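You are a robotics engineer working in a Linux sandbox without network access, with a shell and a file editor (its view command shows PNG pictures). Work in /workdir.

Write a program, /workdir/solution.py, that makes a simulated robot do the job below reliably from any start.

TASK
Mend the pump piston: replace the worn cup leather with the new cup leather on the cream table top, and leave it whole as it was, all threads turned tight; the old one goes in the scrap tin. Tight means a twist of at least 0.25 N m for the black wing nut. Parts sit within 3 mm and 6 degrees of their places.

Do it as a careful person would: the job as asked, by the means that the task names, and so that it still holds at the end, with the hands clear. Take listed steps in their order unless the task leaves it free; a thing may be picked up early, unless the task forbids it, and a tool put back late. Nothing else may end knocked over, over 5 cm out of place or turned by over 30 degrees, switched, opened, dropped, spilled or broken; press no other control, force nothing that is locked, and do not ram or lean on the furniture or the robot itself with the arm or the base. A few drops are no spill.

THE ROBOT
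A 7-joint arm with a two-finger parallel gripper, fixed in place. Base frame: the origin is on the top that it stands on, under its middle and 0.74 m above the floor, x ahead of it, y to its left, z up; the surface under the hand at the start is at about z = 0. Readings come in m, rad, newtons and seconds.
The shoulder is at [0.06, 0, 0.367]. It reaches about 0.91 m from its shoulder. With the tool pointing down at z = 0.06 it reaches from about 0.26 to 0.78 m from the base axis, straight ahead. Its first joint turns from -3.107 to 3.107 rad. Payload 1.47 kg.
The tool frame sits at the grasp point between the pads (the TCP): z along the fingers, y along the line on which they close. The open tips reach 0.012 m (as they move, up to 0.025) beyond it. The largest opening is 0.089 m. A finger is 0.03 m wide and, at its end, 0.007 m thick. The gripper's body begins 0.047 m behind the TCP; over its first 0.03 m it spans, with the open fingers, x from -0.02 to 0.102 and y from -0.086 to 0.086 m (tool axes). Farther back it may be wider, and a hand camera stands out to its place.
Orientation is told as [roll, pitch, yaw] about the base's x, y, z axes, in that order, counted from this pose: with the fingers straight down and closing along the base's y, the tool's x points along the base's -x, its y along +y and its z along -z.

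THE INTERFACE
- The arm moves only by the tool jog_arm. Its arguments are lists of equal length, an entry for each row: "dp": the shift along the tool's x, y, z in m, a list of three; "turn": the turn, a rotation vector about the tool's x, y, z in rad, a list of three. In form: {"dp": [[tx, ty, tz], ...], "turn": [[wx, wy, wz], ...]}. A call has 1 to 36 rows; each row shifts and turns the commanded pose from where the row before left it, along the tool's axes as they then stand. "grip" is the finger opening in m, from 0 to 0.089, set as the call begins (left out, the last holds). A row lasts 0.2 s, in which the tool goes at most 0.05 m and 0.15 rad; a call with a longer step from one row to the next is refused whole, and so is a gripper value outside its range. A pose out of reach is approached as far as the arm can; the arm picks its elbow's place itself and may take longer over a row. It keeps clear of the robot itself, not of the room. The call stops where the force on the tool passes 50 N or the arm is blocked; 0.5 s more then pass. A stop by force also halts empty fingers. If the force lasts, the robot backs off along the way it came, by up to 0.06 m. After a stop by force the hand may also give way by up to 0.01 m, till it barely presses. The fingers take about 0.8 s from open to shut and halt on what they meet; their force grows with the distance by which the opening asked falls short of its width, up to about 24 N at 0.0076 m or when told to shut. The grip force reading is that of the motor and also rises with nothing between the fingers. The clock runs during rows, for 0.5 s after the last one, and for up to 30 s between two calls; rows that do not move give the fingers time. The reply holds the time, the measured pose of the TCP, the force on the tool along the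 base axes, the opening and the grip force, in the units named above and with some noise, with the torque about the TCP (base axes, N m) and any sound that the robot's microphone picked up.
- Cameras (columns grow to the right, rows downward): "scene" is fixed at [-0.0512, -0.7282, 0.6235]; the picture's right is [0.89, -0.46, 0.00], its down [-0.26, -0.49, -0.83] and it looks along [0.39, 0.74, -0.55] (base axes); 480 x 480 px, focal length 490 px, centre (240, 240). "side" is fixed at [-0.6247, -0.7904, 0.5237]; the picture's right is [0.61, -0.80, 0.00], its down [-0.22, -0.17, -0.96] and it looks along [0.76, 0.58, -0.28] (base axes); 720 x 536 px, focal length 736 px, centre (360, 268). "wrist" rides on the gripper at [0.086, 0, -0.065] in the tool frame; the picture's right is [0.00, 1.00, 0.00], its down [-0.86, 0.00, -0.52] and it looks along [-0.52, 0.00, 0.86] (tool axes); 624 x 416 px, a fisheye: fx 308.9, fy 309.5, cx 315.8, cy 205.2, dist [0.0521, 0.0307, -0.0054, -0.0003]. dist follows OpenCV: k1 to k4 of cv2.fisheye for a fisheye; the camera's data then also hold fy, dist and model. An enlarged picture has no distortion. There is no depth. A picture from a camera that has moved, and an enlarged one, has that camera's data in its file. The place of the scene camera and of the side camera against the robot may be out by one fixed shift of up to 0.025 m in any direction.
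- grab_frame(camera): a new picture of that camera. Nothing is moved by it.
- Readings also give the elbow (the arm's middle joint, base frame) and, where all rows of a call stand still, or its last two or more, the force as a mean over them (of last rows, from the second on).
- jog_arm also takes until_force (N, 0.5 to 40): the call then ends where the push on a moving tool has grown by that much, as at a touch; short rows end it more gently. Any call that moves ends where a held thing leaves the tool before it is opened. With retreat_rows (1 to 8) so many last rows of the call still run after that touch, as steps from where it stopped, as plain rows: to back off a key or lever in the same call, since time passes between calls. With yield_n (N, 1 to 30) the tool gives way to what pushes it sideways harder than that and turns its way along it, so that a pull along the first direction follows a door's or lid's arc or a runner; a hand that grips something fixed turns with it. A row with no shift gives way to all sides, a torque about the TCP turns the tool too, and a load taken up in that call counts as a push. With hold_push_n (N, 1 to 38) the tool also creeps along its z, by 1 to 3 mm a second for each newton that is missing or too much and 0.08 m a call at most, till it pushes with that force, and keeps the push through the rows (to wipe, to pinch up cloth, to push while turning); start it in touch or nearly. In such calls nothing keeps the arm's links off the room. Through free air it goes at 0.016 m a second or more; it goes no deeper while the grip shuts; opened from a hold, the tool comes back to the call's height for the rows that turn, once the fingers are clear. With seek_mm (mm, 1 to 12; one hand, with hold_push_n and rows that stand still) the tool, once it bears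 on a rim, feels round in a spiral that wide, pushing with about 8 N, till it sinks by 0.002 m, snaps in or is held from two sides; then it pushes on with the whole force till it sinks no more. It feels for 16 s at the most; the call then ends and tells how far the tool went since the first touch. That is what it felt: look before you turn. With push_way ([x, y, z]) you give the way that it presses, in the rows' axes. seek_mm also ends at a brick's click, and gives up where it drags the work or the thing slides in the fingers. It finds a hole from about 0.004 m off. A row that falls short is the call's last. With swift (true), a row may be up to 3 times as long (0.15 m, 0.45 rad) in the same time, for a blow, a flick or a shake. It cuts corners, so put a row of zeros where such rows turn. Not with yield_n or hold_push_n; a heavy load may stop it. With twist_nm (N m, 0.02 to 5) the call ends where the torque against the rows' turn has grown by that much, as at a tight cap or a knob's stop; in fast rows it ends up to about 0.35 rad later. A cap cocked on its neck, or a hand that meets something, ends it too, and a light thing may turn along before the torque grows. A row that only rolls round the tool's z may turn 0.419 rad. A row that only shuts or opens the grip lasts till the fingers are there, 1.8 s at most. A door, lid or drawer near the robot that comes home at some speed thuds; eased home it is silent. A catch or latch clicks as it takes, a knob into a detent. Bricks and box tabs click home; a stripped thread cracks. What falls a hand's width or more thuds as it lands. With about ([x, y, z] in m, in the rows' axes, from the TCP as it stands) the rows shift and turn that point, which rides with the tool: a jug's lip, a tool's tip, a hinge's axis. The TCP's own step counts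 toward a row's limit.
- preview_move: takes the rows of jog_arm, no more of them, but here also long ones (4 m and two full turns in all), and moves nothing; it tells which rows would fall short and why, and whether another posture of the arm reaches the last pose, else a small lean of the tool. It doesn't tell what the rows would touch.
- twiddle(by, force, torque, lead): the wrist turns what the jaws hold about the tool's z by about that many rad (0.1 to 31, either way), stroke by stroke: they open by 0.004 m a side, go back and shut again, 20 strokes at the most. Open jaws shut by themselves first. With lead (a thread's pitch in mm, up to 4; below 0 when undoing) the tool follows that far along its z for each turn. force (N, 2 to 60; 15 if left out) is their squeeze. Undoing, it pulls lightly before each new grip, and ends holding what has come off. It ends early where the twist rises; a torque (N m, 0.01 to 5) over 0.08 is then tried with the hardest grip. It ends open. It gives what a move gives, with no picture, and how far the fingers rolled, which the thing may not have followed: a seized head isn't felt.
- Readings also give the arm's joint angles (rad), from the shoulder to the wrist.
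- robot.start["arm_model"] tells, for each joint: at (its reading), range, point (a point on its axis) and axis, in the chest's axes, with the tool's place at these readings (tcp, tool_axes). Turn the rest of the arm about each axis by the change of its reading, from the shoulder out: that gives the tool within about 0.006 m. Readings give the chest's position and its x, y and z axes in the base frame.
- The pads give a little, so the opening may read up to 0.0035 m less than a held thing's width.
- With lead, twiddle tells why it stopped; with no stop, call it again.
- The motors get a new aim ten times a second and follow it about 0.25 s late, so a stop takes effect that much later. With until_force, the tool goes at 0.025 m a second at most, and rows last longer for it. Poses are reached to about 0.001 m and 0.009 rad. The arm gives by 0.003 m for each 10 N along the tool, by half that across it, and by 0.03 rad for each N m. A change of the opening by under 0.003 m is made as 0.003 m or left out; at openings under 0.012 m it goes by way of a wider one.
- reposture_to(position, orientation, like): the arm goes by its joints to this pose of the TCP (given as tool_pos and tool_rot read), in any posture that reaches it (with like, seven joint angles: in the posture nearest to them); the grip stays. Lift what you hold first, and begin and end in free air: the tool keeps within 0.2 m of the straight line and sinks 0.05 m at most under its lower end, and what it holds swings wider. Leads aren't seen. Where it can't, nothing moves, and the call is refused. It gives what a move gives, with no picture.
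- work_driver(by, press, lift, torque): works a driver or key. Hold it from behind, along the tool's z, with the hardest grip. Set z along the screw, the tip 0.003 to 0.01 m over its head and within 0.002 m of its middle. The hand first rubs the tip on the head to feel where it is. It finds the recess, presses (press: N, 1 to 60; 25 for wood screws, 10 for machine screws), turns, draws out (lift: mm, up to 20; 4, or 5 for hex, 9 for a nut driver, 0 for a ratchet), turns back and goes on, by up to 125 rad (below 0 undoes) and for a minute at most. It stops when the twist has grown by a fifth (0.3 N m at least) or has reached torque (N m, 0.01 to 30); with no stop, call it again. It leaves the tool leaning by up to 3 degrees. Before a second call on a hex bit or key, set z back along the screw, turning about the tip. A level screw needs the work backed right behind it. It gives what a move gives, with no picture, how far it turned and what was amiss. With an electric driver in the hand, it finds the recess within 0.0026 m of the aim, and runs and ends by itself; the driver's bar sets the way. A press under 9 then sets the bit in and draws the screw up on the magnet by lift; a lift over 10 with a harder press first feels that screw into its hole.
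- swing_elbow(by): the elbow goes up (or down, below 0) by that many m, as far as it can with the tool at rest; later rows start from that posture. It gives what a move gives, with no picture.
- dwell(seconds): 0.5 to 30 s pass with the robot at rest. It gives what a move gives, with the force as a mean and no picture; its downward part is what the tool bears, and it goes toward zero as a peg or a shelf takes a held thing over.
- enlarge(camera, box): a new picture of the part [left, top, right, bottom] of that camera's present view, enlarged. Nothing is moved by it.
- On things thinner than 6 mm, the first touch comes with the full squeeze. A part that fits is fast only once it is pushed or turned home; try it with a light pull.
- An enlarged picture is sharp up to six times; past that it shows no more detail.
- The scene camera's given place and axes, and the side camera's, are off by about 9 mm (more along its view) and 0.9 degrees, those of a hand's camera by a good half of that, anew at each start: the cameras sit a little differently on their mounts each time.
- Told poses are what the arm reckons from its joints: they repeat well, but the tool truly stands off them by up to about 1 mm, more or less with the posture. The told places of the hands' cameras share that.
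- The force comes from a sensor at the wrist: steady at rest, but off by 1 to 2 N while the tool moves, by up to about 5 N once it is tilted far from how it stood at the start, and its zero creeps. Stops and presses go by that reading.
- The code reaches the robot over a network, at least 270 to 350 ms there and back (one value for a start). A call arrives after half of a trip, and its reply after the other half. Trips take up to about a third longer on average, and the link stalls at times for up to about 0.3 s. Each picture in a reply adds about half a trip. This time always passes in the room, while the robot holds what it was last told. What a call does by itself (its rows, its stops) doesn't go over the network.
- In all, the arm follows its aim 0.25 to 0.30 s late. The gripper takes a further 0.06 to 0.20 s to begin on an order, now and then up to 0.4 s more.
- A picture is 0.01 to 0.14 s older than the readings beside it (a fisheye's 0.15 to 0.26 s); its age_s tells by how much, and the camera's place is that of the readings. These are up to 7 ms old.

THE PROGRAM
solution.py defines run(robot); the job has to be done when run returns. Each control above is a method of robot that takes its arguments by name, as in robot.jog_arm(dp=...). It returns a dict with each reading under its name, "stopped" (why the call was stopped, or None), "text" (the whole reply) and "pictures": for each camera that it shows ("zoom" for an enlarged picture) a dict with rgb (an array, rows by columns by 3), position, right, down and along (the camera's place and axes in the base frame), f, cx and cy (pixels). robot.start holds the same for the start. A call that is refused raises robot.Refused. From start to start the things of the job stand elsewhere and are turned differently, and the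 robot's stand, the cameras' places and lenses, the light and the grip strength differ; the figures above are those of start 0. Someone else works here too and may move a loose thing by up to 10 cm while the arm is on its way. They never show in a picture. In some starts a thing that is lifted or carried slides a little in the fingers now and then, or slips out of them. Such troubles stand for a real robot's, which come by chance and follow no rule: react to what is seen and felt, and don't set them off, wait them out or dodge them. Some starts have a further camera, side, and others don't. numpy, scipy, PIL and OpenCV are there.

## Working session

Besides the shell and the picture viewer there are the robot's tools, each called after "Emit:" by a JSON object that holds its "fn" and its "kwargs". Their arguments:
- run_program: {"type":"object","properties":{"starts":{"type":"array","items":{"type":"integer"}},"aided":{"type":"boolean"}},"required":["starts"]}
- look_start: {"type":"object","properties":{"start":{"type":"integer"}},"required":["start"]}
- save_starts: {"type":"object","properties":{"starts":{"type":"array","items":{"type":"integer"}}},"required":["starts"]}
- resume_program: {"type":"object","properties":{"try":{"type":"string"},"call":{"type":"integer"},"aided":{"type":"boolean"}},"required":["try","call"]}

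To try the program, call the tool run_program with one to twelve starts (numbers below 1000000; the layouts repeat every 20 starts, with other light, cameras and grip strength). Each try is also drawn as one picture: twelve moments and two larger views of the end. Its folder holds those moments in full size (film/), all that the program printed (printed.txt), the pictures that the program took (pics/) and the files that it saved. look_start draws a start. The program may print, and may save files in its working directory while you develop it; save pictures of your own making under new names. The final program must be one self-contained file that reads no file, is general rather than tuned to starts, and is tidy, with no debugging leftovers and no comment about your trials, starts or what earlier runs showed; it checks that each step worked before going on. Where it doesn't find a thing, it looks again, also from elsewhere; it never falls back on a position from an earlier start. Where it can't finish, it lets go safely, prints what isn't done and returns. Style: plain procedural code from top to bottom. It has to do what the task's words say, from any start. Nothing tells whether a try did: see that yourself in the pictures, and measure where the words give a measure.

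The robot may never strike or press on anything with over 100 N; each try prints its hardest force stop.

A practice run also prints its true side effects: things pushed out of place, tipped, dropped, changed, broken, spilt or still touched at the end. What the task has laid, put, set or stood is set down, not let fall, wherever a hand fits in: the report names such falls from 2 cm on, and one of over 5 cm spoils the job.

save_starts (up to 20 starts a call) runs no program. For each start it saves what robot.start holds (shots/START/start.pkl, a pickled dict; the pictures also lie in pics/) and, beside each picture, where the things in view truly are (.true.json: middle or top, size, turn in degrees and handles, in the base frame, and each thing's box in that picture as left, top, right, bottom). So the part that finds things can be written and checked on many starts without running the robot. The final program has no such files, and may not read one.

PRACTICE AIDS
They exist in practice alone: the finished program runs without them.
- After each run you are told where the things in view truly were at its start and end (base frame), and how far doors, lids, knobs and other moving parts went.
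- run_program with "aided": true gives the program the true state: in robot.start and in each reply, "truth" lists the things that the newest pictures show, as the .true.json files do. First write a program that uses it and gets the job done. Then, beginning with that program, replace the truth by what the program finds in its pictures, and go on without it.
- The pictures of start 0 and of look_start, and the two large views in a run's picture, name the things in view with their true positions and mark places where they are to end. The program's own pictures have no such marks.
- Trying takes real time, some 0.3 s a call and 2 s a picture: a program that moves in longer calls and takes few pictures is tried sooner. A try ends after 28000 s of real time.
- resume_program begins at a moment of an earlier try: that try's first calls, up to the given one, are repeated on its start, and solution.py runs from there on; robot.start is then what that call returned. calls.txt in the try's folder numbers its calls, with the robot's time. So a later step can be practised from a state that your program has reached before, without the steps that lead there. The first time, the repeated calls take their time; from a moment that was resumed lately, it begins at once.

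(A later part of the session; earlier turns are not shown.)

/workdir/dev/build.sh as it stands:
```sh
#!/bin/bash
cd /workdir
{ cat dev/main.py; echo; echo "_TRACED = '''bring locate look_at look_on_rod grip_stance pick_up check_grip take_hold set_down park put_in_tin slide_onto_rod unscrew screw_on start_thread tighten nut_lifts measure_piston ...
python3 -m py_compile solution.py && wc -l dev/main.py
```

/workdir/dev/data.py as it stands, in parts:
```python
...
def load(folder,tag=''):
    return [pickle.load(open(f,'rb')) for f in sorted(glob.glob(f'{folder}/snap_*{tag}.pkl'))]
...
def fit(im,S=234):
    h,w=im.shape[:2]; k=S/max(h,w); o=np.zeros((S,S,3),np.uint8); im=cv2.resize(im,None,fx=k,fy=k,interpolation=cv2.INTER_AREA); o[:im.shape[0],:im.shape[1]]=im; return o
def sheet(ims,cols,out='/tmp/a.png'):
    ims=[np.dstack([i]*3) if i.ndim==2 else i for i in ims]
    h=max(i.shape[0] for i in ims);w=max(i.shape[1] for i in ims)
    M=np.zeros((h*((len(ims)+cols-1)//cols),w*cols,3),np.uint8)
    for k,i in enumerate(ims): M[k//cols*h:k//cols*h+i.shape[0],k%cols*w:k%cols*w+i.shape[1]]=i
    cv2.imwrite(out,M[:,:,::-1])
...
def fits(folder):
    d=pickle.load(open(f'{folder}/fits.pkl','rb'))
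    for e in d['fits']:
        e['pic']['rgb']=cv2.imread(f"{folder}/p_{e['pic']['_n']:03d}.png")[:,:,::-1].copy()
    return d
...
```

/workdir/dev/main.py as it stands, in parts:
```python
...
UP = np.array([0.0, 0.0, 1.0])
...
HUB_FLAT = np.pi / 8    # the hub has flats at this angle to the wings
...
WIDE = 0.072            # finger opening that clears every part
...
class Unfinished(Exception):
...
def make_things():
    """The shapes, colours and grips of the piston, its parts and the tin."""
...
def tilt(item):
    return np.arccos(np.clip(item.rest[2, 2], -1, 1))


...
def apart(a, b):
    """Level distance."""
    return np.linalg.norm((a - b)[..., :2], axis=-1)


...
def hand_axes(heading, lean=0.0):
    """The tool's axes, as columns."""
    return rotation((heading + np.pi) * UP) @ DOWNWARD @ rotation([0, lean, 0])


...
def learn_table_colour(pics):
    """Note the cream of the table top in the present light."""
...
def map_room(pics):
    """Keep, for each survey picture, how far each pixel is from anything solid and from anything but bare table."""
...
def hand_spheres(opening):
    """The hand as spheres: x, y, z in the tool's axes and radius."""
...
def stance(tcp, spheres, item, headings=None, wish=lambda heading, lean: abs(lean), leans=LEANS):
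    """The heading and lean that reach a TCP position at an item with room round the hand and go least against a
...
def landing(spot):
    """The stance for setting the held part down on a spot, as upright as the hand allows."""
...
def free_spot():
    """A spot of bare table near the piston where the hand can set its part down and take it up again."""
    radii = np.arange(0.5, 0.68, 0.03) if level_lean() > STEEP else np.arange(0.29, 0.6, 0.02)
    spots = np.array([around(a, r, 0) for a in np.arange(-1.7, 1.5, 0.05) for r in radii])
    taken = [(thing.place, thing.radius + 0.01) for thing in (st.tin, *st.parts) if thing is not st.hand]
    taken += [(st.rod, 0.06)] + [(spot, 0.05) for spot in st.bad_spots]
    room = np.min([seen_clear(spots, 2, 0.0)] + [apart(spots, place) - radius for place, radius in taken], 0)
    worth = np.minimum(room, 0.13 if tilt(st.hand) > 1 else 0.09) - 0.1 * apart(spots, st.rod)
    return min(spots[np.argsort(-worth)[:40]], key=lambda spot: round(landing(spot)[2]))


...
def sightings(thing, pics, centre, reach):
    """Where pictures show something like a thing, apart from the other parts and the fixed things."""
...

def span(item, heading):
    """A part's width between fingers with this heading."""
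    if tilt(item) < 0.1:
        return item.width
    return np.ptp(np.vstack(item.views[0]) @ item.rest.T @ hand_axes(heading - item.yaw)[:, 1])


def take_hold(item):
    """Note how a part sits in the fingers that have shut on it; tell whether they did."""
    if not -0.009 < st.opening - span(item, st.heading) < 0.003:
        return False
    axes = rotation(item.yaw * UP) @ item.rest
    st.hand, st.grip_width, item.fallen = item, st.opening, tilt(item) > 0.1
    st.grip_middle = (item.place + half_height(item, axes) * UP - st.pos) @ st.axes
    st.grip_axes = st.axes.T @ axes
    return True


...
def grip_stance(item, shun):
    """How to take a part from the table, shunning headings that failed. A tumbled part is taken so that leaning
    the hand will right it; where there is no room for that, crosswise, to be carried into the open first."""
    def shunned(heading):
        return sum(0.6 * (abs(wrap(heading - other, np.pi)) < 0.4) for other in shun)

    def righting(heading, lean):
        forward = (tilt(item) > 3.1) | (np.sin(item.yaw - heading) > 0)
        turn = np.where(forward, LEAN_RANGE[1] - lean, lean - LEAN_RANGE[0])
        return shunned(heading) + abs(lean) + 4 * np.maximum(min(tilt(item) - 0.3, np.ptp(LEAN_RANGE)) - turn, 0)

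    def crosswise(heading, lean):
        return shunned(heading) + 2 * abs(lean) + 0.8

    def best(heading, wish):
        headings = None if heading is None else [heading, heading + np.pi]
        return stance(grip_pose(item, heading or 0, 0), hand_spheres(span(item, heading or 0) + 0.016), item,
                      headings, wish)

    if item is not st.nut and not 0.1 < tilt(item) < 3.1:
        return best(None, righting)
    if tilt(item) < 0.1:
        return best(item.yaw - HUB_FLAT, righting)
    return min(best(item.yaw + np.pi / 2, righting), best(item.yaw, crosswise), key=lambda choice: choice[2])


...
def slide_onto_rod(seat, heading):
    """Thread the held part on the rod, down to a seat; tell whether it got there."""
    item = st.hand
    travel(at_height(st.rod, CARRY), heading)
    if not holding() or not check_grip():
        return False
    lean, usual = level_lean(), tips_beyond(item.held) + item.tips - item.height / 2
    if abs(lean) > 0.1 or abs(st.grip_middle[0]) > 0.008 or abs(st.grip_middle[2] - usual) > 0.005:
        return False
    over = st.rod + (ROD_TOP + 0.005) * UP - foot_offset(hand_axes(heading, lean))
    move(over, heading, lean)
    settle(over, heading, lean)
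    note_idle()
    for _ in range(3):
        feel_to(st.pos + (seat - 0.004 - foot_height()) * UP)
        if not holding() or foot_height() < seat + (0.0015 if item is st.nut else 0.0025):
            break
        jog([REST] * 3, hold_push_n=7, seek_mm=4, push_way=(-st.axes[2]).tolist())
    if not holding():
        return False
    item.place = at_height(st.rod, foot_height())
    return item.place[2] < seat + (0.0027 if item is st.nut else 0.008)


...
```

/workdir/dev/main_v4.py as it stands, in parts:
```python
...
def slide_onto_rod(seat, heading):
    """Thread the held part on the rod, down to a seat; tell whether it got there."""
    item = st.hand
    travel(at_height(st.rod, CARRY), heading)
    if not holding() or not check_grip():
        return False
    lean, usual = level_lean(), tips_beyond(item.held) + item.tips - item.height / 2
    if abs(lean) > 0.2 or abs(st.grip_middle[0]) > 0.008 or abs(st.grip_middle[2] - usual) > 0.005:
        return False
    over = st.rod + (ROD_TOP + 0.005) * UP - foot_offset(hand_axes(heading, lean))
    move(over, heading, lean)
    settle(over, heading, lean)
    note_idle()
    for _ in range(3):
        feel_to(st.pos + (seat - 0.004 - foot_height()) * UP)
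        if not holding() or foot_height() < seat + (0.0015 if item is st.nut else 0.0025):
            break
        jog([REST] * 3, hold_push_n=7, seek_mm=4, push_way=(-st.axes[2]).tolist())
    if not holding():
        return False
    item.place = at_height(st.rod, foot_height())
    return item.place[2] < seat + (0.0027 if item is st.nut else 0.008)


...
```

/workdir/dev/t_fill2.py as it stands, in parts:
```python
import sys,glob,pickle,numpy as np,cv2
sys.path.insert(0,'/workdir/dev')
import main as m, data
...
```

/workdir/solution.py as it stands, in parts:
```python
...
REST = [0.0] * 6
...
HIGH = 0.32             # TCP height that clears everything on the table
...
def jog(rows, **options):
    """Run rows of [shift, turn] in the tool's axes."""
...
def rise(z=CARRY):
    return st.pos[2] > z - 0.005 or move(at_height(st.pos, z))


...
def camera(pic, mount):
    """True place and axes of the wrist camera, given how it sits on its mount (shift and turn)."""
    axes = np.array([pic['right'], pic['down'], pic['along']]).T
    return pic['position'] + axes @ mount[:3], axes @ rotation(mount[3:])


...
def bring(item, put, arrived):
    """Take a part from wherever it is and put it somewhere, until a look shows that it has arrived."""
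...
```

View /workdir/runs/024_start203/film.png

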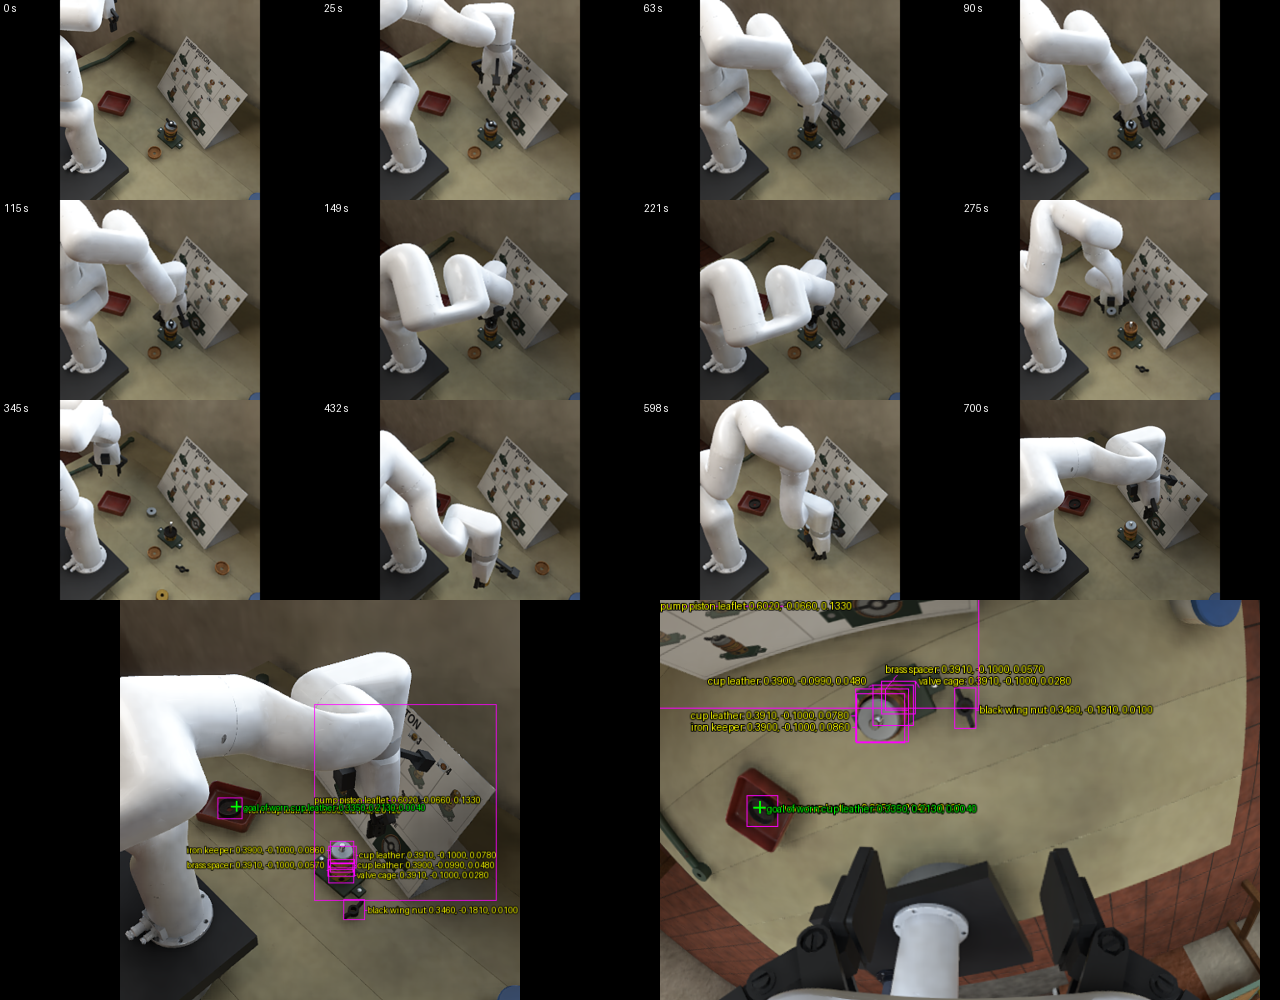

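```bash
cd /workdir; ls runs/024_start203/pics | tail -42 | tr '\n' ' '; echo; ls runs/024_start210/pics | grep png | tail -40 | tr '\n' ' '; echo;  ls runs/024_start202/pics | grep png | tr '\n' ' '
```

```text
256_zoom.json 256_zoom.png 259_zoom.json 259_zoom.png 266_zoom.json 266_zoom.png 275_zoom.json 275_zoom.png 277_zoom.json 277_zoom.png 286_zoom.json 286_zoom.png 294_zoom.json 294_zoom.png 296_zoom.json 296_zoom.png 306_zoom.json 306_zoom.png 313_zoom.json 313_zoom.png 321_zoom.json 321_zoom.png 328_zoom.json 328_zoom.png 335_zoom.json 335_zoom.png 343_zoom.json 343_zoom.png 350_zoom.json 350_zoom.png 357_zoom.json 357_zoom.png 365_zoom.json 365_zoom.png 372_zoom.json 372_zoom.png 379_zoom.json 379_zoom.png 387_zoom.json 387_zoom.png 394_zoom.json 394_zoom.png 
208_zoom.png 218_zoom.png 229_zoom.png 231_zoom.png 240_zoom.png 249_zoom.png 251_zoom.png 260_zoom.png 271_zoom.png 273_zoom.png 283_zoom.png 285_wrist.png 287_zoom.png 297_zoom.png 304_zoom.png 314_zoom.png 321_zoom.png 329_zoom.png 336_zoom.png 345_zoom.png 348_wrist.png 350_zoom.png 357_zoom.png 365_zoom.png 373_zoom.png 380_zoom.png 389_zoom.png 396_zoom.png 404_zoom.png 412_zoom.png 420_zoom.png 427_zoom.png 438_zoom.png 440_wrist.png 442_zoom.png 449_zoom.png 457_zoom.png 466_zoom.png 473_zoom.png 481_zoom.png 
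000_scene.png 000_side.png 000_wrist.png 005_wrist.png 007_wrist.png 010_wrist.png 012_wrist.png 015_wrist.png 019_zoom.png 021_zoom.png 024_zoom.png 027_zoom.png 029_zoom.png 032_zoom.png 035_zoom.png 038_zoom.png 146_zoom.png 149_zoom.png 162_zoom.png 165_zoom.png 175_zoom.png 177_wrist.png 179_zoom.png 194_zoom.png 197_zoom.png 210_zoom.png 212_zoom.png 214_zoom.png 223_zoom.png 231_zoom.png 233_zoom.png 236_zoom.png 244_zoom.png 251_zoom.png 261_zoom.png 269_zoom.png 278_zoom.png 286_zoom.png 293_zoom.png 301_zoom.png 322_zoom.png 346_zoom.png 354_zoom.png 362_zoom.png 370_zoom.png 372_wrist.png 374_zoom.png 382_zoom.png 392_zoom.png 395_zoom.png 407_zoom.png 415_zoom.png 423_zoom.png 432_zoom.png 440_zoom.png 448_zoom.png 456_zoom.png 463_zoom.png 470_zoom.png 480_zoom.png 484_zoom.png 493_zoom.png 502_zoom.png 504_zoom.png 511_zoom.png 519_zoom.png 521_zoom.png 529_zoom.png 535_zoom.png 537_zoom.png 544_zoom.png 616_zoom.png 
```

```bash
cd /workdir && bash dev/build.sh
```

```text
1107 dev/main.py
```

Emit:
{"fn": "run_program", "kwargs": {"starts": [202,203,210], "aided": true}}

```text
start 202: the program ran to its end; ended at 799 s after 388 calls; force stops 0; side effects: none; picture: runs/025_start202/film.png
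truly, at the start (base frame, m): valve cage middle [0.134, -0.276, 0.028], turned -135.0 degrees; cup leather middle [0.229, -0.119, 0.008], turned 87.0 degrees; brass spacer middle [0.134, -0.276, 0.057], turned -135.0 degrees; cup leather middle [0.134, -0.276, 0.077], turned -135.0 degrees; iron keeper middle [0.134, -0.276, 0.086], turned -135.0 degrees; black wing nut middle [0.134, -0.276, 0.108], turned -135.0 degrees; worn cup leather middle [0.134, -0.276, 0.048], turned -135.0 degrees; scrap tin top [0.328, 0.055, 0.004], turned -131.0 degrees; pump piston leaflet middle [0.309, -0.44, 0.133], turned -134.0 degrees; scrap tin middle [0.328, 0.055, 0.018], turned -131.0 degrees
truly, at the end (base frame, m): valve cage middle [0.134, -0.276, 0.028], turned -135.0 degrees; cup leather middle [0.11, -0.409, 0.008], turned -145.0 degrees; brass spacer middle [0.364, -0.129, 0.013], turned 8.0 degrees; cup leather middle [-0.005, -0.506, 0.008], turned -67.0 degrees; iron keeper middle [0.279, -0.247, 0.012], turned 110.0 degrees; black wing nut middle [0.012, -0.367, 0.01], turned -120.0 degrees; worn cup leather middle [0.329, 0.055, 0.012], turned 18.0 degrees; scrap tin top [0.328, 0.055, 0.004], turned -131.0 degrees; pump piston leaflet middle [0.309, -0.44, 0.133], turned -134.0 degrees; pump barrel middle [0.063, -0.771, 0.13], turned -135.0 degrees; tallow pot middle [-0.17, -0.58, 0.031], turned -135.0 degrees
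Stopped: the new leather could not be put in its place. Not done: new leather fitted; brass spacer fitted; upper leather fitted; iron keeper fitted; wing nut screwed on tight
t 799.1

start 203: the program ran to its end; ended at 705 s after 324 calls; force stops 0; side effects: none; picture: runs/025_start203/film.png
truly, at the start (base frame, m): valve cage middle [0.39, -0.1, 0.028], turned -90.0 degrees; cup leather middle [0.288, -0.109, 0.008], turned -36.0 degrees; brass spacer middle [0.39, -0.1, 0.057], turned -90.0 degrees; cup leather middle [0.39, -0.1, 0.077], turned -90.0 degrees; iron keeper middle [0.39, -0.1, 0.086], turned -90.0 degrees; black wing nut middle [0.39, -0.1, 0.108], turned -90.0 degrees; worn cup leather middle [0.39, -0.1, 0.048], turned -90.0 degrees; scrap tin top [0.335, 0.213, 0.004], turned -63.0 degrees; scrap tin middle [0.335, 0.213, 0.018], turned -63.0 degrees; pump handle middle [0.5, 0.535, 0.012], turned -90.0 degrees
truly, at the end (base frame, m): valve cage middle [0.39, -0.1, 0.028], turned -90.0 degrees; cup leather middle [0.391, -0.099, 0.047], turned -6.0 degrees; brass spacer middle [0.39, -0.099, 0.057], turned -92.0 degrees; cup leather middle [0.39, -0.1, 0.077], turned -96.0 degrees; iron keeper middle [0.391, -0.1, 0.086], turned -92.0 degrees; black wing nut middle [0.39, -0.1, 0.108], turned 44.0 degrees; worn cup leather middle [0.335, 0.213, 0.012], turned 70.0 degrees; scrap tin top [0.335, 0.213, 0.004], turned -63.0 degrees; pump piston leaflet middle [0.602, -0.066, 0.133], turned -106.0 degrees; scrap tin middle [0.335, 0.213, 0.018], turned -63.0 degrees
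The piston is mended.
t 704.7

start 210: the program ran to its end; ended at 699 s after 326 calls; force stops 0; side effects: none; picture: runs/025_start210/film.png
truly, at the start (base frame, m): valve cage middle [0.4, -0.39, 0.028], turned -180.0 degrees; cup leather middle [0.3, -0.366, 0.008], turned 83.0 degrees; brass spacer middle [0.4, -0.39, 0.057], turned -180.0 degrees; cup leather middle [0.4, -0.39, 0.077], turned -180.0 degrees; iron keeper middle [0.4, -0.39, 0.086], turned -180.0 degrees; black wing nut middle [0.4, -0.39, 0.108], turned -180.0 degrees; worn cup leather middle [0.4, -0.39, 0.048], turned -180.0 degrees; scrap tin top [0.633, -0.266, 0.004], turned -155.0 degrees; pump piston leaflet middle [0.491, -0.628, 0.133], turned 177.0 degrees; tallow pot middle [-0.03, -0.39, 0.031], turned 180.0 degrees
truly, at the end (base frame, m): valve cage middle [0.4, -0.39, 0.028], turned 180.0 degrees; cup leather middle [0.4, -0.39, 0.047], turned 120.0 degrees; brass spacer middle [0.401, -0.39, 0.057], turned 176.0 degrees; cup leather middle [0.401, -0.39, 0.077], turned -176.0 degrees; iron keeper middle [0.4, -0.391, 0.086], turned -138.0 degrees; black wing nut middle [0.4, -0.39, 0.108], turned -171.0 degrees; worn cup leather middle [0.632, -0.266, 0.012], turned -83.0 degrees; scrap tin top [0.633, -0.266, 0.004], turned -155.0 degrees; pump piston leaflet middle [0.491, -0.628, 0.133], turned 177.0 degrees; scrap tin middle [0.633, -0.266, 0.018], turned -155.0 degrees
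The piston is mended.
t 699.3
```

```bash
cd /workdir && python3 dev/summ.py 025; python3 dev/brief.py 025_start202 175 240 | cut -c1-200 | head -60
```

```text
025_start202 seeks 0 | #185 !slide_onto_rod newv; #199 !slide_onto_rod newv; #214 DROP newv; #214 heard: thud; #217 !slide_onto_rod newv; #218 !look_on_rod newv; #218 !look_at newv; #229 !slide_onto_rod newv; #245 !slide_onto_rod newv; #259 !slide_onto_rod newv; #273 !slide_onto_rod newv; #287 !slide_onto_rod newv; #303 !slide_onto_rod newv; #317 !slide_onto_rod newv ...
025_start203 seeks 4 |  
025_start210 seeks 5 | #232 !pick_up ironv; #235 !look_at ironv 
FIT #175 [0.3289, 0.0554, 0.0115] tilt 0.00 ang 0.000 score 0.90 (worn cup leather, [0.329, 0.055, 0.012], 18.0, 0)
>bring ['new leather', 'fit_on_rod', 'seated']
FIT #177 [0.2297, -0.1189, 0.0075] tilt 0.00 ang 0.000 score 0.87 (cup leather, [0.229, -0.119, 0.008], 87.0, 0)
<grip_stance [-0.4611, -0.15, 1.2151]
<take_hold True foot [0.0006, 0.0002, 0.0234] lean -0.149
<pick_up True
>slide_onto_rod [0.04, -2.8782]
FIT #186 [0.1331, -0.2755, 0.1568] tilt 0.15 ang -0.005 score 0.81 (cup leather, [0.134, -0.275, 0.156], -46.0, 8)
<check_grip True foot [0.0014, 0.0002, 0.0227] lean -0.144
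<slide_onto_rod False
>set_down [[0.1094, -0.407, 0.0]]
#189 13 {uf4} [0.1087 -0.4055 0.0302] [0.003 -0.146 -0.711] F [-0.8 0.2 0.5] w 0.0508 q [-1.0 0.6 -0.4 2.4 1.2 0.3 1.4] STOP row 11: touch
<set_down True
FIT #193 [0.1108, -0.4071, 0.0075] tilt 0.00 ang 0.000 score 0.87 (cup leather, [0.111, -0.407, 0.008], -101.0, 0)
<grip_stance [-1.7467, 0.15, 1.399]
<take_hold True foot [-0.0016, -0.0, 0.0243] lean 0.150
<pick_up True
>slide_onto_rod [0.04, -2.8782]
FIT #200 [0.135, -0.2766, 0.156] tilt 0.15 ang 0.003 score 0.82 (cup leather, [0.136, -0.276, 0.155], -166.0, 9)
<check_grip True foot [0.0003, -0.0005, 0.0235] lean 0.147
<slide_onto_rod False
>set_down [[0.1094, -0.407, 0.0]]
#203 13 {uf4} [0.1092 -0.4025 0.0318] [-0.004 0.147 1.394] F [-0.6 0.3 0.3] w 0.0508 q [-1.1 0.5 -0.2 2.5 0.9 0.0 -0.4] STOP row 11: touch
<set_down True
FIT #207 [0.1091, -0.4053, 0.0075] tilt 0.00 ang 0.000 score 0.88 (cup leather, [0.109, -0.405, 0.008], -101.0, 0)
<grip_stance [-1.7503, 0.15, 1.3054]
<take_hold True foot [-0.0007, 0.0007, 0.0236] lean 0.149
<pick_up True
>slide_onto_rod [0.04, -2.8782]
#214 4  [0.112 -0.4166 0.4188] [0.002 0.003 1.393] F [-0.6 0.6 0.2] w 0.0 q [-0.3 -0.4 -0.9 2.0 -0.3 1.4 0.6] STOP row 4: the held thing left the tool
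<slide_onto_rod False
FIT #219 [0.1336, -0.2789, 0.0527] tilt 0.00 ang 0.000 score 0.19 (valve cage, [0.134, -0.276, 0.028], -135.0, 0)
<look_on_rod False
<look_at False
<sightings [[0.1076, -0.4142, 0.0]]
FIT #223 [0.1055, -0.415, 0.0075] tilt 0.00 ang 0.000 score 0.88 (cup leather, [0.106, -0.415, 0.008], -146.0, 0)
<grip_stance [-1.7616, 0.15, 1.4399]
<take_hold True foot [-0.0015, 0.0007, 0.0241] lean 0.152
<pick_up True
>slide_onto_rod [0.04, -2.8782]
FIT #230 [0.1359, -0.2763, 0.1556] tilt 0.15 ang -0.009 score 0.83 (cup leather, [0.136, -0.276, 0.156], 150.0, 9)
<check_grip True foot [-0.0007, -0.0003, 0.024] lean 0.161
<slide_onto_rod False
>set_down [[0.1094, -0.407, 0.0]]
#233 13 {uf4} [0.1098 -0.4046 0.0316] [-0.002 0.164 1.394] F [-0.7 0.0 0.9] w 0.0511 q [-1.3 0.5 -0.1 2.6 -0.0 -0.1 0.4] STOP row 11: touch
<set_down True
FIT #237 [0.1095, -0.4073, 0.0075] tilt 0.00 ang 0.000 score 0.88 (cup leather, [0.11, -0.407, 0.008], -145.0, 0)
<grip_stance [-1.7498, 0.15, 1.3545]
```

```bash
cd /workdir && python3 - <<'EOF'
import sys; sys.path.insert(0,'dev')
import data,cv2,glob,numpy as np
ims=[]
for run,lo,n in (('024_start203',277,9),('024_start210',271,18)):
    for f in [f for f in sorted(glob.glob(f'runs/{run}/pics/*.png')) if int(f.split('/')[-1][:3])>=lo][:n]:
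        im=data.fit(np.clip((cv2.imread(f)[:,:,::-1]/255.)**0.7*255,0,255).astype(np.uint8),165).copy()
        cv2.putText(im,f.split('/')[-1][:3],(4,16),0,0.55,(255,255,0),2); ims.append(im)
data.sheet(ims,9)
EOF
sed -n '248,275p' runs/024_start203/calls.txt | tr '\n' ';'; echo; sed -n '245,300p' runs/024_start210/calls.txt | tr '\n' ';'
```

```text
248 525.4 s enlarge;249 528.6 s jog_arm;250 529.0 s enlarge;251 531.5 s jog_arm;252 533.2 s jog_arm;253 535.8 s jog_arm;254 537.5 s jog_arm;255 539.5 s jog_arm;256 542.4 s jog_arm;257 544.5 s jog_arm;258 545.9 s jog_arm;259 546.2 s enlarge;260 548.6 s jog_arm;261 550.3 s jog_arm;262 552.4 s jog_arm;263 554.2 s jog_arm;264 556.1 s jog_arm;265 557.4 s jog_arm;266 557.8 s enlarge;267 560.0 s jog_arm;268 561.7 s jog_arm;269 563.8 s jog_arm;270 565.5 s jog_arm;271 567.4 s jog_arm;272 568.6 s jog_arm;273 569.1 s enlarge;274 571.2 s jog_arm;275 572.9 s jog_arm;
245 570.6 s jog_arm;246 573.1 s jog_arm;247 574.5 s jog_arm;248 575.8 s jog_arm;249 578.1 s jog_arm;250 580.0 s jog_arm;251 582.9 s jog_arm;252 583.3 s enlarge;253 587.0 s jog_arm;254 588.7 s jog_arm;255 591.8 s jog_arm;256 593.5 s jog_arm;257 595.5 s jog_arm;258 601.6 s jog_arm;259 602.0 s enlarge;260 603.8 s jog_arm;261 605.5 s jog_arm;262 608.1 s jog_arm;263 609.4 s jog_arm;264 610.8 s jog_arm;265 612.7 s jog_arm;266 614.6 s jog_arm;267 618.5 s jog_arm;268 618.9 s enlarge;269 623.4 s jog_arm;270 625.2 s jog_arm;271 628.3 s jog_arm;272 630.0 s jog_arm;273 632.0 s jog_arm;274 633.4 s jog_arm;275 633.7 s enlarge;276 635.3 s jog_arm;277 637.0 s jog_arm;278 639.7 s jog_arm;279 642.1 s jog_arm;280 644.1 s jog_arm;281 648.2 s jog_arm;282 648.5 s enlarge;283 653.0 s jog_arm;284 654.7 s jog_arm;285 657.9 s jog_arm;286 659.7 s jog_arm;287 661.6 s jog_arm;288 663.0 s jog_arm;289 663.3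 s enlarge;290 665.1 s jog_arm;291 666.9 s jog_arm;292 669.6 s jog_arm;293 671.4 s jog_arm;294 673.3 s jog_arm;295 676.4 s jog_arm;296 678.5 s jog_arm;297 681.2 s jog_arm;298 681.6 s enlarge;299 689.4 s jog_arm;300 689.8 s grab_frame;
```

View /tmp/a.png

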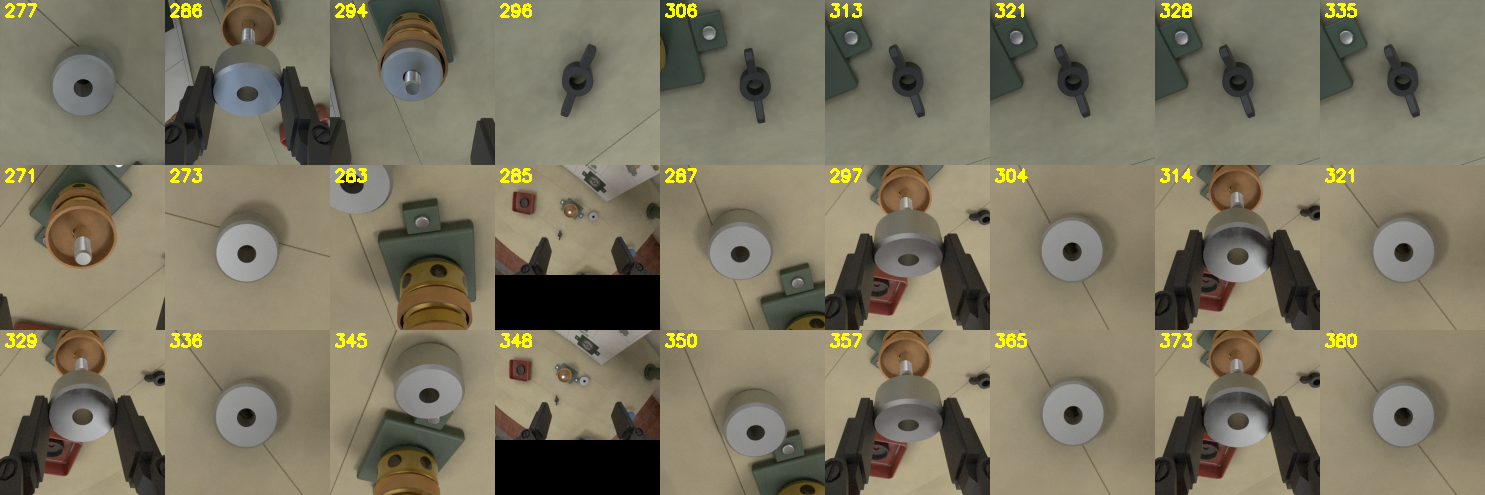

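```bash
cd /workdir && cat > dev/strip.py <<'EOF'
"""strip.py run from count [size cols]: the program's own pictures as one sheet"""
import sys; sys.path.insert(0,'/workdir/dev')
import data,cv2,glob,numpy as np
run,lo,n=sys.argv[1],int(sys.argv[2]),int(sys.argv[3]); S=int(sys.argv[4]) if len(sys.argv)>4 else 160
ims=[]
for f in [f for f in sorted(glob.glob(f'/workdir/runs/{run}/pics/*.png')) if int(f.split('/')[-1][:3])>=lo][:n]:
    im=data.fit(np.clip((cv2.imread(f)[:,:,::-1]/255.)**0.7*255,0,255).astype(np.uint8),S).copy()
    cv2.putText(im,f.split('/')[-1][:3],(4,16),0,0.55,(255,255,0),2); ims.append(im)
data.sheet(ims,int(sys.argv[5]) if len(sys.argv)>5 else 9)
EOF
python3 dev/strip.py 024_start206 125 27
```

```text
(no output)
```

View /tmp/a.png

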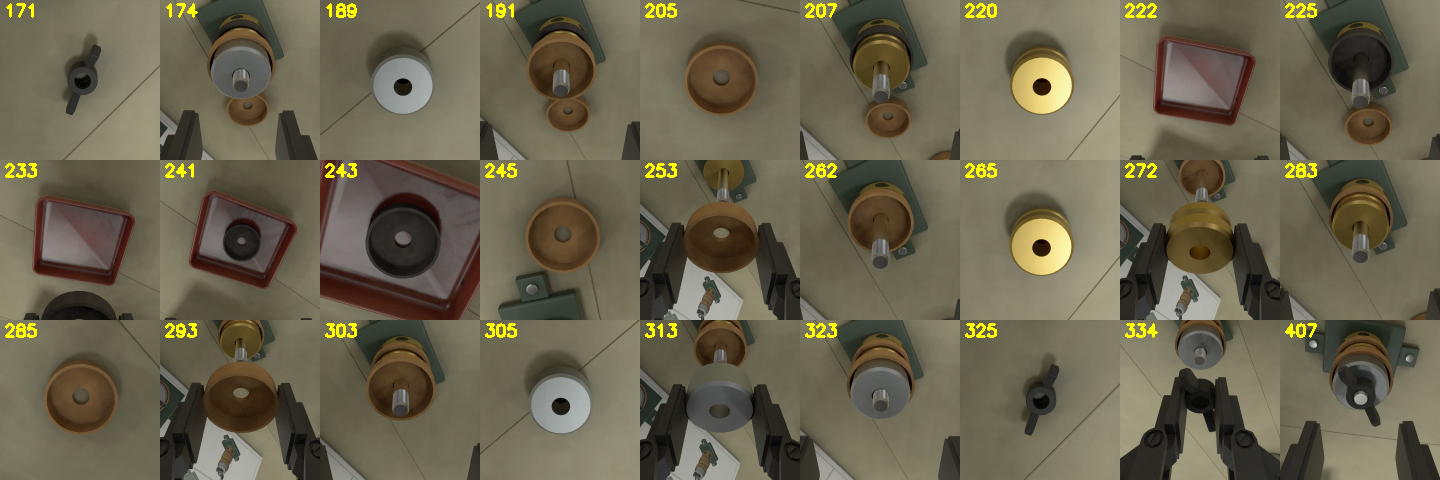

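```bash
cd /workdir && cat > /tmp/c.py <<'EOF'
import glob,pickle
for f in sorted(sum([glob.glob(f'/workdir/runs/{a}*') for a in ['013','014','015','021','022','025']],[])):
    d=pickle.load(open(f'{f}/fits.pkl','rb')); last=None; out=[]
    for e in d['fits']:
        for x in e['pic'].get('_truth') or []:
            if x['name']=='valve cage':
                y=x['yaw']
                if last is not None and abs((y-last[0]+180)%360-180)>=2: out.append((last[1],e['pic']['_n'],e.get('name'),(y-last[0]+180)%360-180))
                last=(y,e['pic']['_n'])
    if out: print(f[14:],out)
EOF
python3 /tmp/c.py
```

```text
013_start104 [(200, 208, None, -11.0)]
021_start136 [(204, 212, 'new leather', -3.0)]
022_start161 [(220, 230, 'brass spacer', 3.0)]
```

```bash
cd /workdir && python3 - <<'EOF'
s=open('dev/main.py').read()
def rep(a,b):
    global s
    assert s.count(a)==1,(s.count(a),a)
    s=s.replace(a,b)
rep("if abs(lean) > 0.1 or abs(st.grip_middle[0])","if abs(lean) > 0.2 or abs(st.grip_middle[0])")
rep('''    """A spot of bare table near the piston where the hand can set its part down and take it up again."""
''','''    """A new spot of bare table near the piston where the hand can set its part down and take it up straight."""
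    def awkward(spot):
        return round(landing(spot)[2] + stance(spot + 0.03 * UP, hand_spheres(WIDE), None, leans=[0.0])[2])

''')
rep("for thing in (st.tin, *st.parts) if thing is not st.hand]\n    taken +=","for thing in (st.tin, *st.parts)]\n    taken +=")
rep("    return min(spots[np.argsort(-worth)[:40]], key=lambda spot: round(landing(spot)[2]))","    return min(spots[np.argsort(-worth)[:120:3]], key=awkward)")
rep('''def span(item, heading):
    """A part's width between fingers with this heading."""
    if tilt(item) < 0.1:
''','''def fit_to_mount(item, heading):
    """Tell whether fingers with this heading would hold a part upright and by its round body."""
    return tilt(item) < 0.1 and (item is not st.nut or abs(np.sin(heading - item.yaw)) < 0.7)


def span(item, heading):
    """A part's width between fingers with this heading."""
    if fit_to_mount(item, heading):
''')
rep("item, st.opening, tilt(item) > 0.1\n","item, st.opening, not fit_to_mount(item, st.heading)\n")
s=s.replace('fit_to_mount','proper_grip')
rep('''    if tilt(item) < 0.1:
        return best(item.yaw - HUB_FLAT, righting)
    return min(best(item.yaw + np.pi / 2, righting), best(item.yaw, crosswise), key=lambda choice: choice[2])
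''','''    usual, other = (-HUB_FLAT, np.pi / 2) if tilt(item) < 0.1 else (np.pi / 2, 0)
    return min(best(item.yaw + usual, righting), best(item.yaw + other, crosswise), key=lambda choice: choice[2])
''')
rep('''A tumbled part is taken so that leaning
    the hand will right it; where there is no room for that, crosswise, to be carried into the open first."""''','''The nut is taken by its hub, and a
    tumbled part so that leaning the hand will right it; where there is no room for that, it is taken crosswise,
    to be carried into the open first."""''')
open('dev/main.py','w').write(s)
EOF
cat > dev/offline.py <<'EOF'
import sys,pickle,cv2,numpy as np,time
sys.path.insert(0,'/workdir/dev')
import main as m
st=m.st
def setup(run):
    d=pickle.load(open(f'/workdir/runs/{run}/fits.pkl','rb'))
    pics=[dict(e['pic'],rgb=cv2.imread(f"/workdir/runs/{run}/p_{e['pic']['_n']:03d}.png")[:,:,::-1].copy()) for e in d['fits'] if 'out' not in e][:5]
    st.hand,st.bad_spots,st.mount,st.rod=None,[],d['mount'],d['rod']
    m.make_things(); m.learn_table_colour(pics); m.map_room(pics)
    for item in (st.nut,st.keeper,st.upper,st.spacer,st.worn): item.place=st.rod+item.seat*m.UP
    for thing in (st.tin,st.new): thing.place=m.sightings(thing,pics,m.SHOULDER,0.86)[0]
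    st.tin.yaw=[e['out'][1] for e in d['fits'] if e.get('name')=='scrap tin'][0]
    return pics
def hold(item,lean=0.0):
    st.hand=item; st.grip_axes=m.hand_axes(0,lean).T
EOF
cat > /tmp/t.py <<'EOF'
import sys; sys.path.insert(0,'/workdir/dev')
from offline import *
import glob
setup('025_start203'); st.new.place=st.rod+0.04*m.UP; st.worn.place=st.tin.place
st.nut.place=np.array([0.346,-0.181,0]); st.nut.yaw=-0.02
print('203',np.round(m.grip_stance(st.nut,[]),2))
for f in sorted(glob.glob('/workdir/runs/022*')+glob.glob('/workdir/runs/025*')+glob.glob('/workdir/runs/013_start10[4-9]')+glob.glob('/workdir/runs/013_start111')):
    setup(f.split('/')[-1]); out=[]; t=time.time()
    for item,lean in [(st.nut,0),(st.keeper,0),(st.upper,0),(st.spacer,0),(st.new,-0.3),(st.new,0.3),(st.new,0.15)]:
        hold(item,lean); spot=m.free_spot(); c=m.landing(spot)[2]; st.hand=None; item.place=spot
        g=m.grip_stance(item,[]) if item is not st.nut else (0,0,0)
        out.append('%.2f/%.1f/%.2f'%(m.apart(spot,st.rod),c,g[1]))
    print(f[14:],*out,'%.1fs'%((time.time()-t)/7))
EOF
python3 /tmp/t.py
```

```text
203 [-0.41  0.    4.73]Traceback (most recent call last):
  File "/tmp/t.py", line 8, in <module>
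    setup(f.split('/')[-1]); out=[]; t=time.time()
    ~~~~~^^^^^^^^^^^^^^^^^^
  File "/workdir/dev/offline.py", line 12, in setup
    st.tin.yaw=[e['out'][1] for e in d['fits'] if e.get('name')=='scrap tin'][0]
               ~~~~~~~~~~~~~~~~~~~~~~~~~~~~~~~~~~~~~~~~~~~~~~~~~~~~~~~~~~~~~~^^^
IndexError: list index out of range
```

```bash
cd /workdir && grep -h -A1 ">grip_stance \['wing nut'" runs/01[1-4]*/log.txt runs/022*/log.txt runs/025*/log.txt | grep "<grip_stance" | awk '{print $NF}' | tr -d ']' | sort -n | tr '\n' ' '; echo; sed -i "s#glob.glob('/workdir/runs/013_start10\[4-9\]')+glob.glob('/workdir/runs/013_start111')#glob.glob('/workdir/runs/014_start109')#" /tmp/t.py; python3 /tmp/t.py
```

```text
0.0 0.0 0.0 0.0 0.0773 0.0775 0.0778 0.0785 0.0786 0.079 0.079 0.0792 0.0794 0.0805 0.0812 0.0943 0.0991 0.1666 
203 [-0.41  0.    4.73]
014_start109 0.15/0.0/0.00 0.17/0.0/0.00 0.18/0.0/0.00 0.19/0.0/0.00 0.25/0.0/0.00 0.25/0.0/0.00 0.27/0.0/0.00 0.4s
022_start160 0.15/0.0/0.00 0.16/0.1/0.00 0.17/0.0/0.00 0.26/0.0/0.00 0.29/0.1/0.00 0.29/0.0/0.00 0.29/0.1/0.00 0.3s
022_start161 0.15/0.0/0.00 0.15/0.0/0.00 0.25/0.0/0.00 0.26/0.0/0.00 0.28/0.1/0.00 0.32/0.0/0.00 0.28/0.0/0.00 0.4s
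022_start162 0.16/0.0/0.00 0.14/0.0/0.00 0.27/0.0/0.00 0.33/0.0/0.00 0.37/0.0/0.00 0.42/0.0/0.00 0.37/0.0/0.00 0.4s
022_start165 0.15/0.0/0.00 0.16/0.0/0.00 0.15/0.0/0.00 0.20/0.1/0.00 0.24/0.0/0.00 0.29/0.0/0.00 0.24/0.0/0.00 0.4s
022_start172 0.15/0.0/0.00 0.16/0.0/0.00 0.17/0.0/0.00 0.17/0.1/0.00 0.27/0.0/0.00 0.27/0.0/0.00 0.27/0.0/0.00 0.3s
022_start173 0.15/0.0/0.00 0.16/0.0/0.00 0.21/0.0/0.00 0.26/0.0/0.00 0.27/0.0/0.00 0.15/0.0/0.00 0.26/0.0/0.00 0.4s
022_start174 0.15/0.0/0.00 0.15/0.0/0.00 0.18/0.0/0.00 0.26/0.0/0.00 0.27/0.0/0.00 0.33/0.0/0.00 0.27/0.0/0.00 0.3s
022_start175 0.15/0.0/0.00 0.18/0.0/0.00 0.17/0.0/0.00 0.14/0.0/0.00 0.30/0.0/0.00 0.30/0.1/0.00 0.30/0.0/0.00 0.4s
022_start176 0.15/0.0/0.00 0.15/0.0/0.00 0.24/0.0/0.00 0.25/0.0/0.00 0.17/0.0/0.00 0.28/0.0/0.00 0.17/0.0/0.00 0.4s
022_start177 0.15/0.0/0.00 0.16/0.1/0.00 0.21/0.1/0.00 0.21/0.0/0.00 0.27/0.0/0.00 0.33/0.0/0.00 0.27/0.0/0.00 0.3s
022_start178 0.15/0.0/0.00 0.15/0.0/0.00 0.15/0.0/0.00 0.17/0.0/0.00 0.21/0.0/0.00 0.27/0.0/0.00 0.17/0.0/0.00 0.4s
022_start179 0.16/0.0/0.00 0.16/0.1/0.00 0.25/0.0/0.00 0.28/0.0/0.00 0.28/0.0/0.00 0.31/0.0/0.00 0.28/0.0/0.00 0.3s
025_start202 0.15/0.0/0.00 0.27/0.0/0.00 0.15/0.0/0.00 0.27/0.1/0.00 0.39/0.0/0.00 0.42/0.0/0.00 0.39/0.1/0.00 0.3s
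025_start203 0.15/0.0/0.00 0.16/0.0/0.00 0.27/0.0/0.00 0.27/0.0/0.00 0.27/0.0/0.00 0.38/0.0/0.00 0.31/0.2/0.00 0.4s
025_start210 0.16/0.0/0.00 0.17/0.0/0.00 0.22/0.0/0.00 0.24/0.0/0.00 0.26/0.0/0.00 0.30/0.0/0.00 0.26/0.0/0.00 0.4s
```

```bash
cd /workdir && python3 - <<'EOF'
s=open('dev/main.py').read()
def rep(a,b):
    global s
    assert s.count(a)==1,(s.count(a),a)
    s=s.replace(a,b)
rep("return round(landing(spot)[2] + stance(","return int(landing(spot)[2] + stance(")
rep("[:120:3]","[:120:2]")
rep("return shunned(heading) + 2 * abs(lean) + 0.8","return shunned(heading) + 2 * abs(lean) + (0.3 if tilt(item) < 0.1 else 0.8)")
open('dev/main.py','w').write(s)
EOF
python3 /tmp/t.py; python3 - <<'EOF'
import sys; sys.path.insert(0,'/workdir/dev')
from offline import *
setup('025_start203'); st.new.place=st.rod+0.04*m.UP; st.worn.place=st.tin.place
# how cramped is the best grip for an upright nut anywhere round the piston?
for d in (0.065,0.08,0.1,0.12):
    C=[]
    for a in np.arange(0,6.28,0.52):
        for y in np.arange(0,3.1,0.4):
            st.nut.place=st.rod+d*np.array([np.cos(a),np.sin(a),0]); st.nut.yaw=y
            h,l,c=m.grip_stance(st.nut,[]); cross=not m.proper_grip(st.nut,h)
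            C.append((cross,c-2.4*cross-8*abs(l)*(1+cross),abs(l)))
    C=np.array(C); print(d,'crosswise share %.2f'%C[:,0].mean(),'cramp',np.round(np.percentile(C[:,1],[50,90,100]),1),'lean',C[:,2].mean().round(2))
EOF
```

```text
203 [-1.59  0.    3.89]
014_start109 0.15/0.0/0.00 0.17/0.0/0.00 0.18/0.0/0.00 0.19/0.0/0.00 0.25/0.0/0.00 0.25/0.0/0.00 0.25/0.1/0.00 0.5s
022_start160 0.15/0.0/0.00 0.16/0.1/0.00 0.17/0.0/0.00 0.26/0.0/0.00 0.28/0.2/0.00 0.29/0.0/0.00 0.28/0.5/0.00 0.5s
022_start161 0.15/0.0/0.00 0.15/0.0/0.00 0.25/0.0/0.00 0.26/0.0/0.00 0.28/0.1/0.00 0.32/0.0/0.00 0.28/0.0/0.00 0.5s
022_start162 0.16/0.0/0.00 0.14/0.0/0.00 0.27/0.0/0.00 0.32/0.0/0.00 0.37/0.0/0.00 0.42/0.0/0.00 0.37/0.0/0.00 0.5s
022_start165 0.15/0.0/0.00 0.16/0.0/0.00 0.15/0.0/0.00 0.20/0.1/0.00 0.24/0.0/0.00 0.29/0.0/0.00 0.24/0.0/0.00 0.5s
022_start172 0.15/0.0/0.00 0.15/0.2/0.00 0.15/0.2/0.00 0.24/0.3/0.00 0.25/0.0/0.00 0.26/0.0/0.00 0.25/0.0/0.00 0.5s
022_start173 0.15/0.0/0.00 0.16/0.3/0.00 0.15/0.0/0.00 0.20/0.0/0.00 0.27/0.0/0.00 0.26/0.0/0.00 0.27/0.0/0.00 0.5s
022_start174 0.15/0.0/0.00 0.15/0.0/0.00 0.18/0.0/0.00 0.26/0.0/0.00 0.27/0.0/0.00 0.33/0.0/0.00 0.27/0.0/0.00 0.5s
022_start175 0.15/0.0/0.00 0.16/0.4/0.00 0.17/0.0/0.00 0.14/0.0/0.00 0.27/0.1/0.00 0.30/0.0/0.00 0.27/0.0/0.00 0.5s
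022_start176 0.15/0.0/0.00 0.15/0.0/0.00 0.17/0.3/0.00 0.21/0.0/0.00 0.24/0.4/0.00 0.25/0.0/0.00 0.24/0.1/0.00 0.5s
022_start177 0.15/0.0/0.00 0.16/0.1/0.00 0.17/0.2/0.00 0.22/0.0/0.00 0.28/0.0/0.00 0.31/0.0/0.00 0.28/0.0/0.00 0.5s
022_start178 0.15/0.0/0.00 0.15/0.0/0.00 0.16/0.0/0.00 0.22/0.0/0.00 0.21/0.0/0.00 0.28/0.0/0.00 0.21/0.0/0.00 0.5s
022_start179 0.16/0.0/0.00 0.16/0.1/0.00 0.25/0.0/0.00 0.28/0.0/0.00 0.28/0.0/0.00 0.26/0.1/0.00 0.28/0.0/0.00 0.5s
025_start202 0.15/0.0/0.00 0.15/0.4/0.00 0.27/0.1/0.00 0.27/0.0/0.00 0.38/0.0/0.00 0.44/0.1/0.00 0.38/0.0/0.00 0.6s
025_start203 0.15/0.0/0.00 0.16/0.0/0.00 0.24/0.5/0.00 0.27/0.0/0.00 0.30/0.0/0.00 0.39/0.0/0.00 0.30/0.0/0.00 0.5s
025_start210 0.16/0.0/0.00 0.17/0.0/0.00 0.24/0.0/0.00 0.26/0.0/0.00 0.29/0.7/0.00 0.30/0.0/0.00 0.29/0.1/0.00 0.5s
0.065 crosswise share 0.31 cramp [ 8.1 18.6 25.3] lean 0.15
0.08 crosswise share 0.27 cramp [ 4.6 20.8 25.3] lean 0.15
0.1 crosswise share 0.13 cramp [ 2.1 26.8 35.5] lean 0.15
0.12 crosswise share 0.20 cramp [ 0.6 32.5 43.5] lean 0.15
```

```bash
cd /workdir && cat > dev/harness4.py <<'EOF'

# ================= practice only: the nut lies beside the stand =================
def _go(robot):
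    st.robot, st.hand, st.bad_spots = robot, None, []
    d = _pk.load(open('/workdir/runs/025_start203/fits.pkl', 'rb'))
    pics = [dict(e['pic'], rgb=cv2.imread(f"/workdir/runs/025_start203/p_{e['pic']['_n']:03d}.png")[:, :, ::-1].copy()) for e in d['fits'] if 'out' not in e][:5]
    jog([REST], grip=WIDE)
    robot.start = dict(st.reply, pictures=robot.grab_frame(camera='wrist')['pictures'])
    eye, axes = camera(robot.start['pictures']['wrist'], np.zeros(6))
    st.camera_shift, st.camera_axes = (eye - st.pos) @ st.axes, st.axes.T @ axes
    st.mount, st.rod = d['mount'], d['rod']
    make_things(); learn_table_colour(pics); map_room(pics)
    for item in st.parts: item.place = st.rod + item.seat * UP
    st.tin.place = st.worn.place = np.array([0.335, 0.213, 0])
    st.nut.place, st.nut.fallen = np.array([0.346, -0.181, 0]), True
    bring(st.nut, fit_on_rod, seated)
    rise(HIGH)
_run = _go
EOF
bash dev/build.sh; cat dev/harness4.py >> solution.py; python3 -m py_compile solution.py
```

```text
1115 dev/main.py
```

Emit:
{"fn": "resume_program", "kwargs": {"try": "024_start203", "call": 259, "aided": true}}

```text
start 203: the program ran to its end; ended at 822 s after 122 calls; force stops 2, the hardest at 65 N; side effects: none; picture: runs/026_start203/film.png
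truly, at the start (base frame, m): valve cage middle [0.39, -0.1, 0.028], turned -90.0 degrees; cup leather middle [0.288, -0.109, 0.008], turned -36.0 degrees; brass spacer middle [0.39, -0.1, 0.057], turned -90.0 degrees; cup leather middle [0.39, -0.1, 0.077], turned -90.0 degrees; iron keeper middle [0.39, -0.1, 0.086], turned -90.0 degrees; black wing nut middle [0.39, -0.1, 0.108], turned -90.0 degrees; worn cup leather middle [0.39, -0.1, 0.048], turned -90.0 degrees; scrap tin top [0.335, 0.213, 0.004], turned -63.0 degrees; scrap tin middle [0.335, 0.213, 0.018], turned -63.0 degrees; pump handle middle [0.5, 0.535, 0.012], turned -90.0 degrees
truly, at the end (base frame, m): valve cage middle [0.39, -0.1, 0.028], turned -90.0 degrees; cup leather middle [0.288, -0.109, 0.008], turned -36.0 degrees; brass spacer middle [0.39, -0.1, 0.057], turned -90.0 degrees; cup leather middle [0.39, -0.1, 0.078], turned -90.0 degrees; iron keeper middle [0.39, -0.1, 0.086], turned -90.0 degrees; black wing nut middle [0.669, -0.334, 0.011], turned 41.0 degrees; worn cup leather middle [0.39, -0.1, 0.048], turned -90.0 degrees; scrap tin top [0.335, 0.213, 0.004], turned -63.0 degrees; pump barrel middle [0.69, -0.5, 0.13], turned -90.0 degrees; pump piston leaflet middle [0.669, -0.077, 0.133], turned -63.0 degrees; tallow pot middle [0.39, -0.53, 0.031], turned -90.0 degrees
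Traceback (most recent call last):
  File "solution.py", line 1182, in run
    try: _run(_Robot(robot))
         ~~~~^^^^^^^^^^^^^^^
  File "solution.py", line 1201, in _go
    bring(st.nut, fit_on_rod, seated)
    ~~~~~^^^^^^^^^^^^^^^^^^^^^^^^^^^^
  File "solution.py", line 1153, in g
    try: out = f(*a, **k)
               ~^^^^^^^^^
  File "solution.py", line 1080, in bring
    raise Unfinished(f'the {item.name} could not be put in its place')
<run_path>.Unfinished: the wing nut could not be put in its place

t 822.3
```

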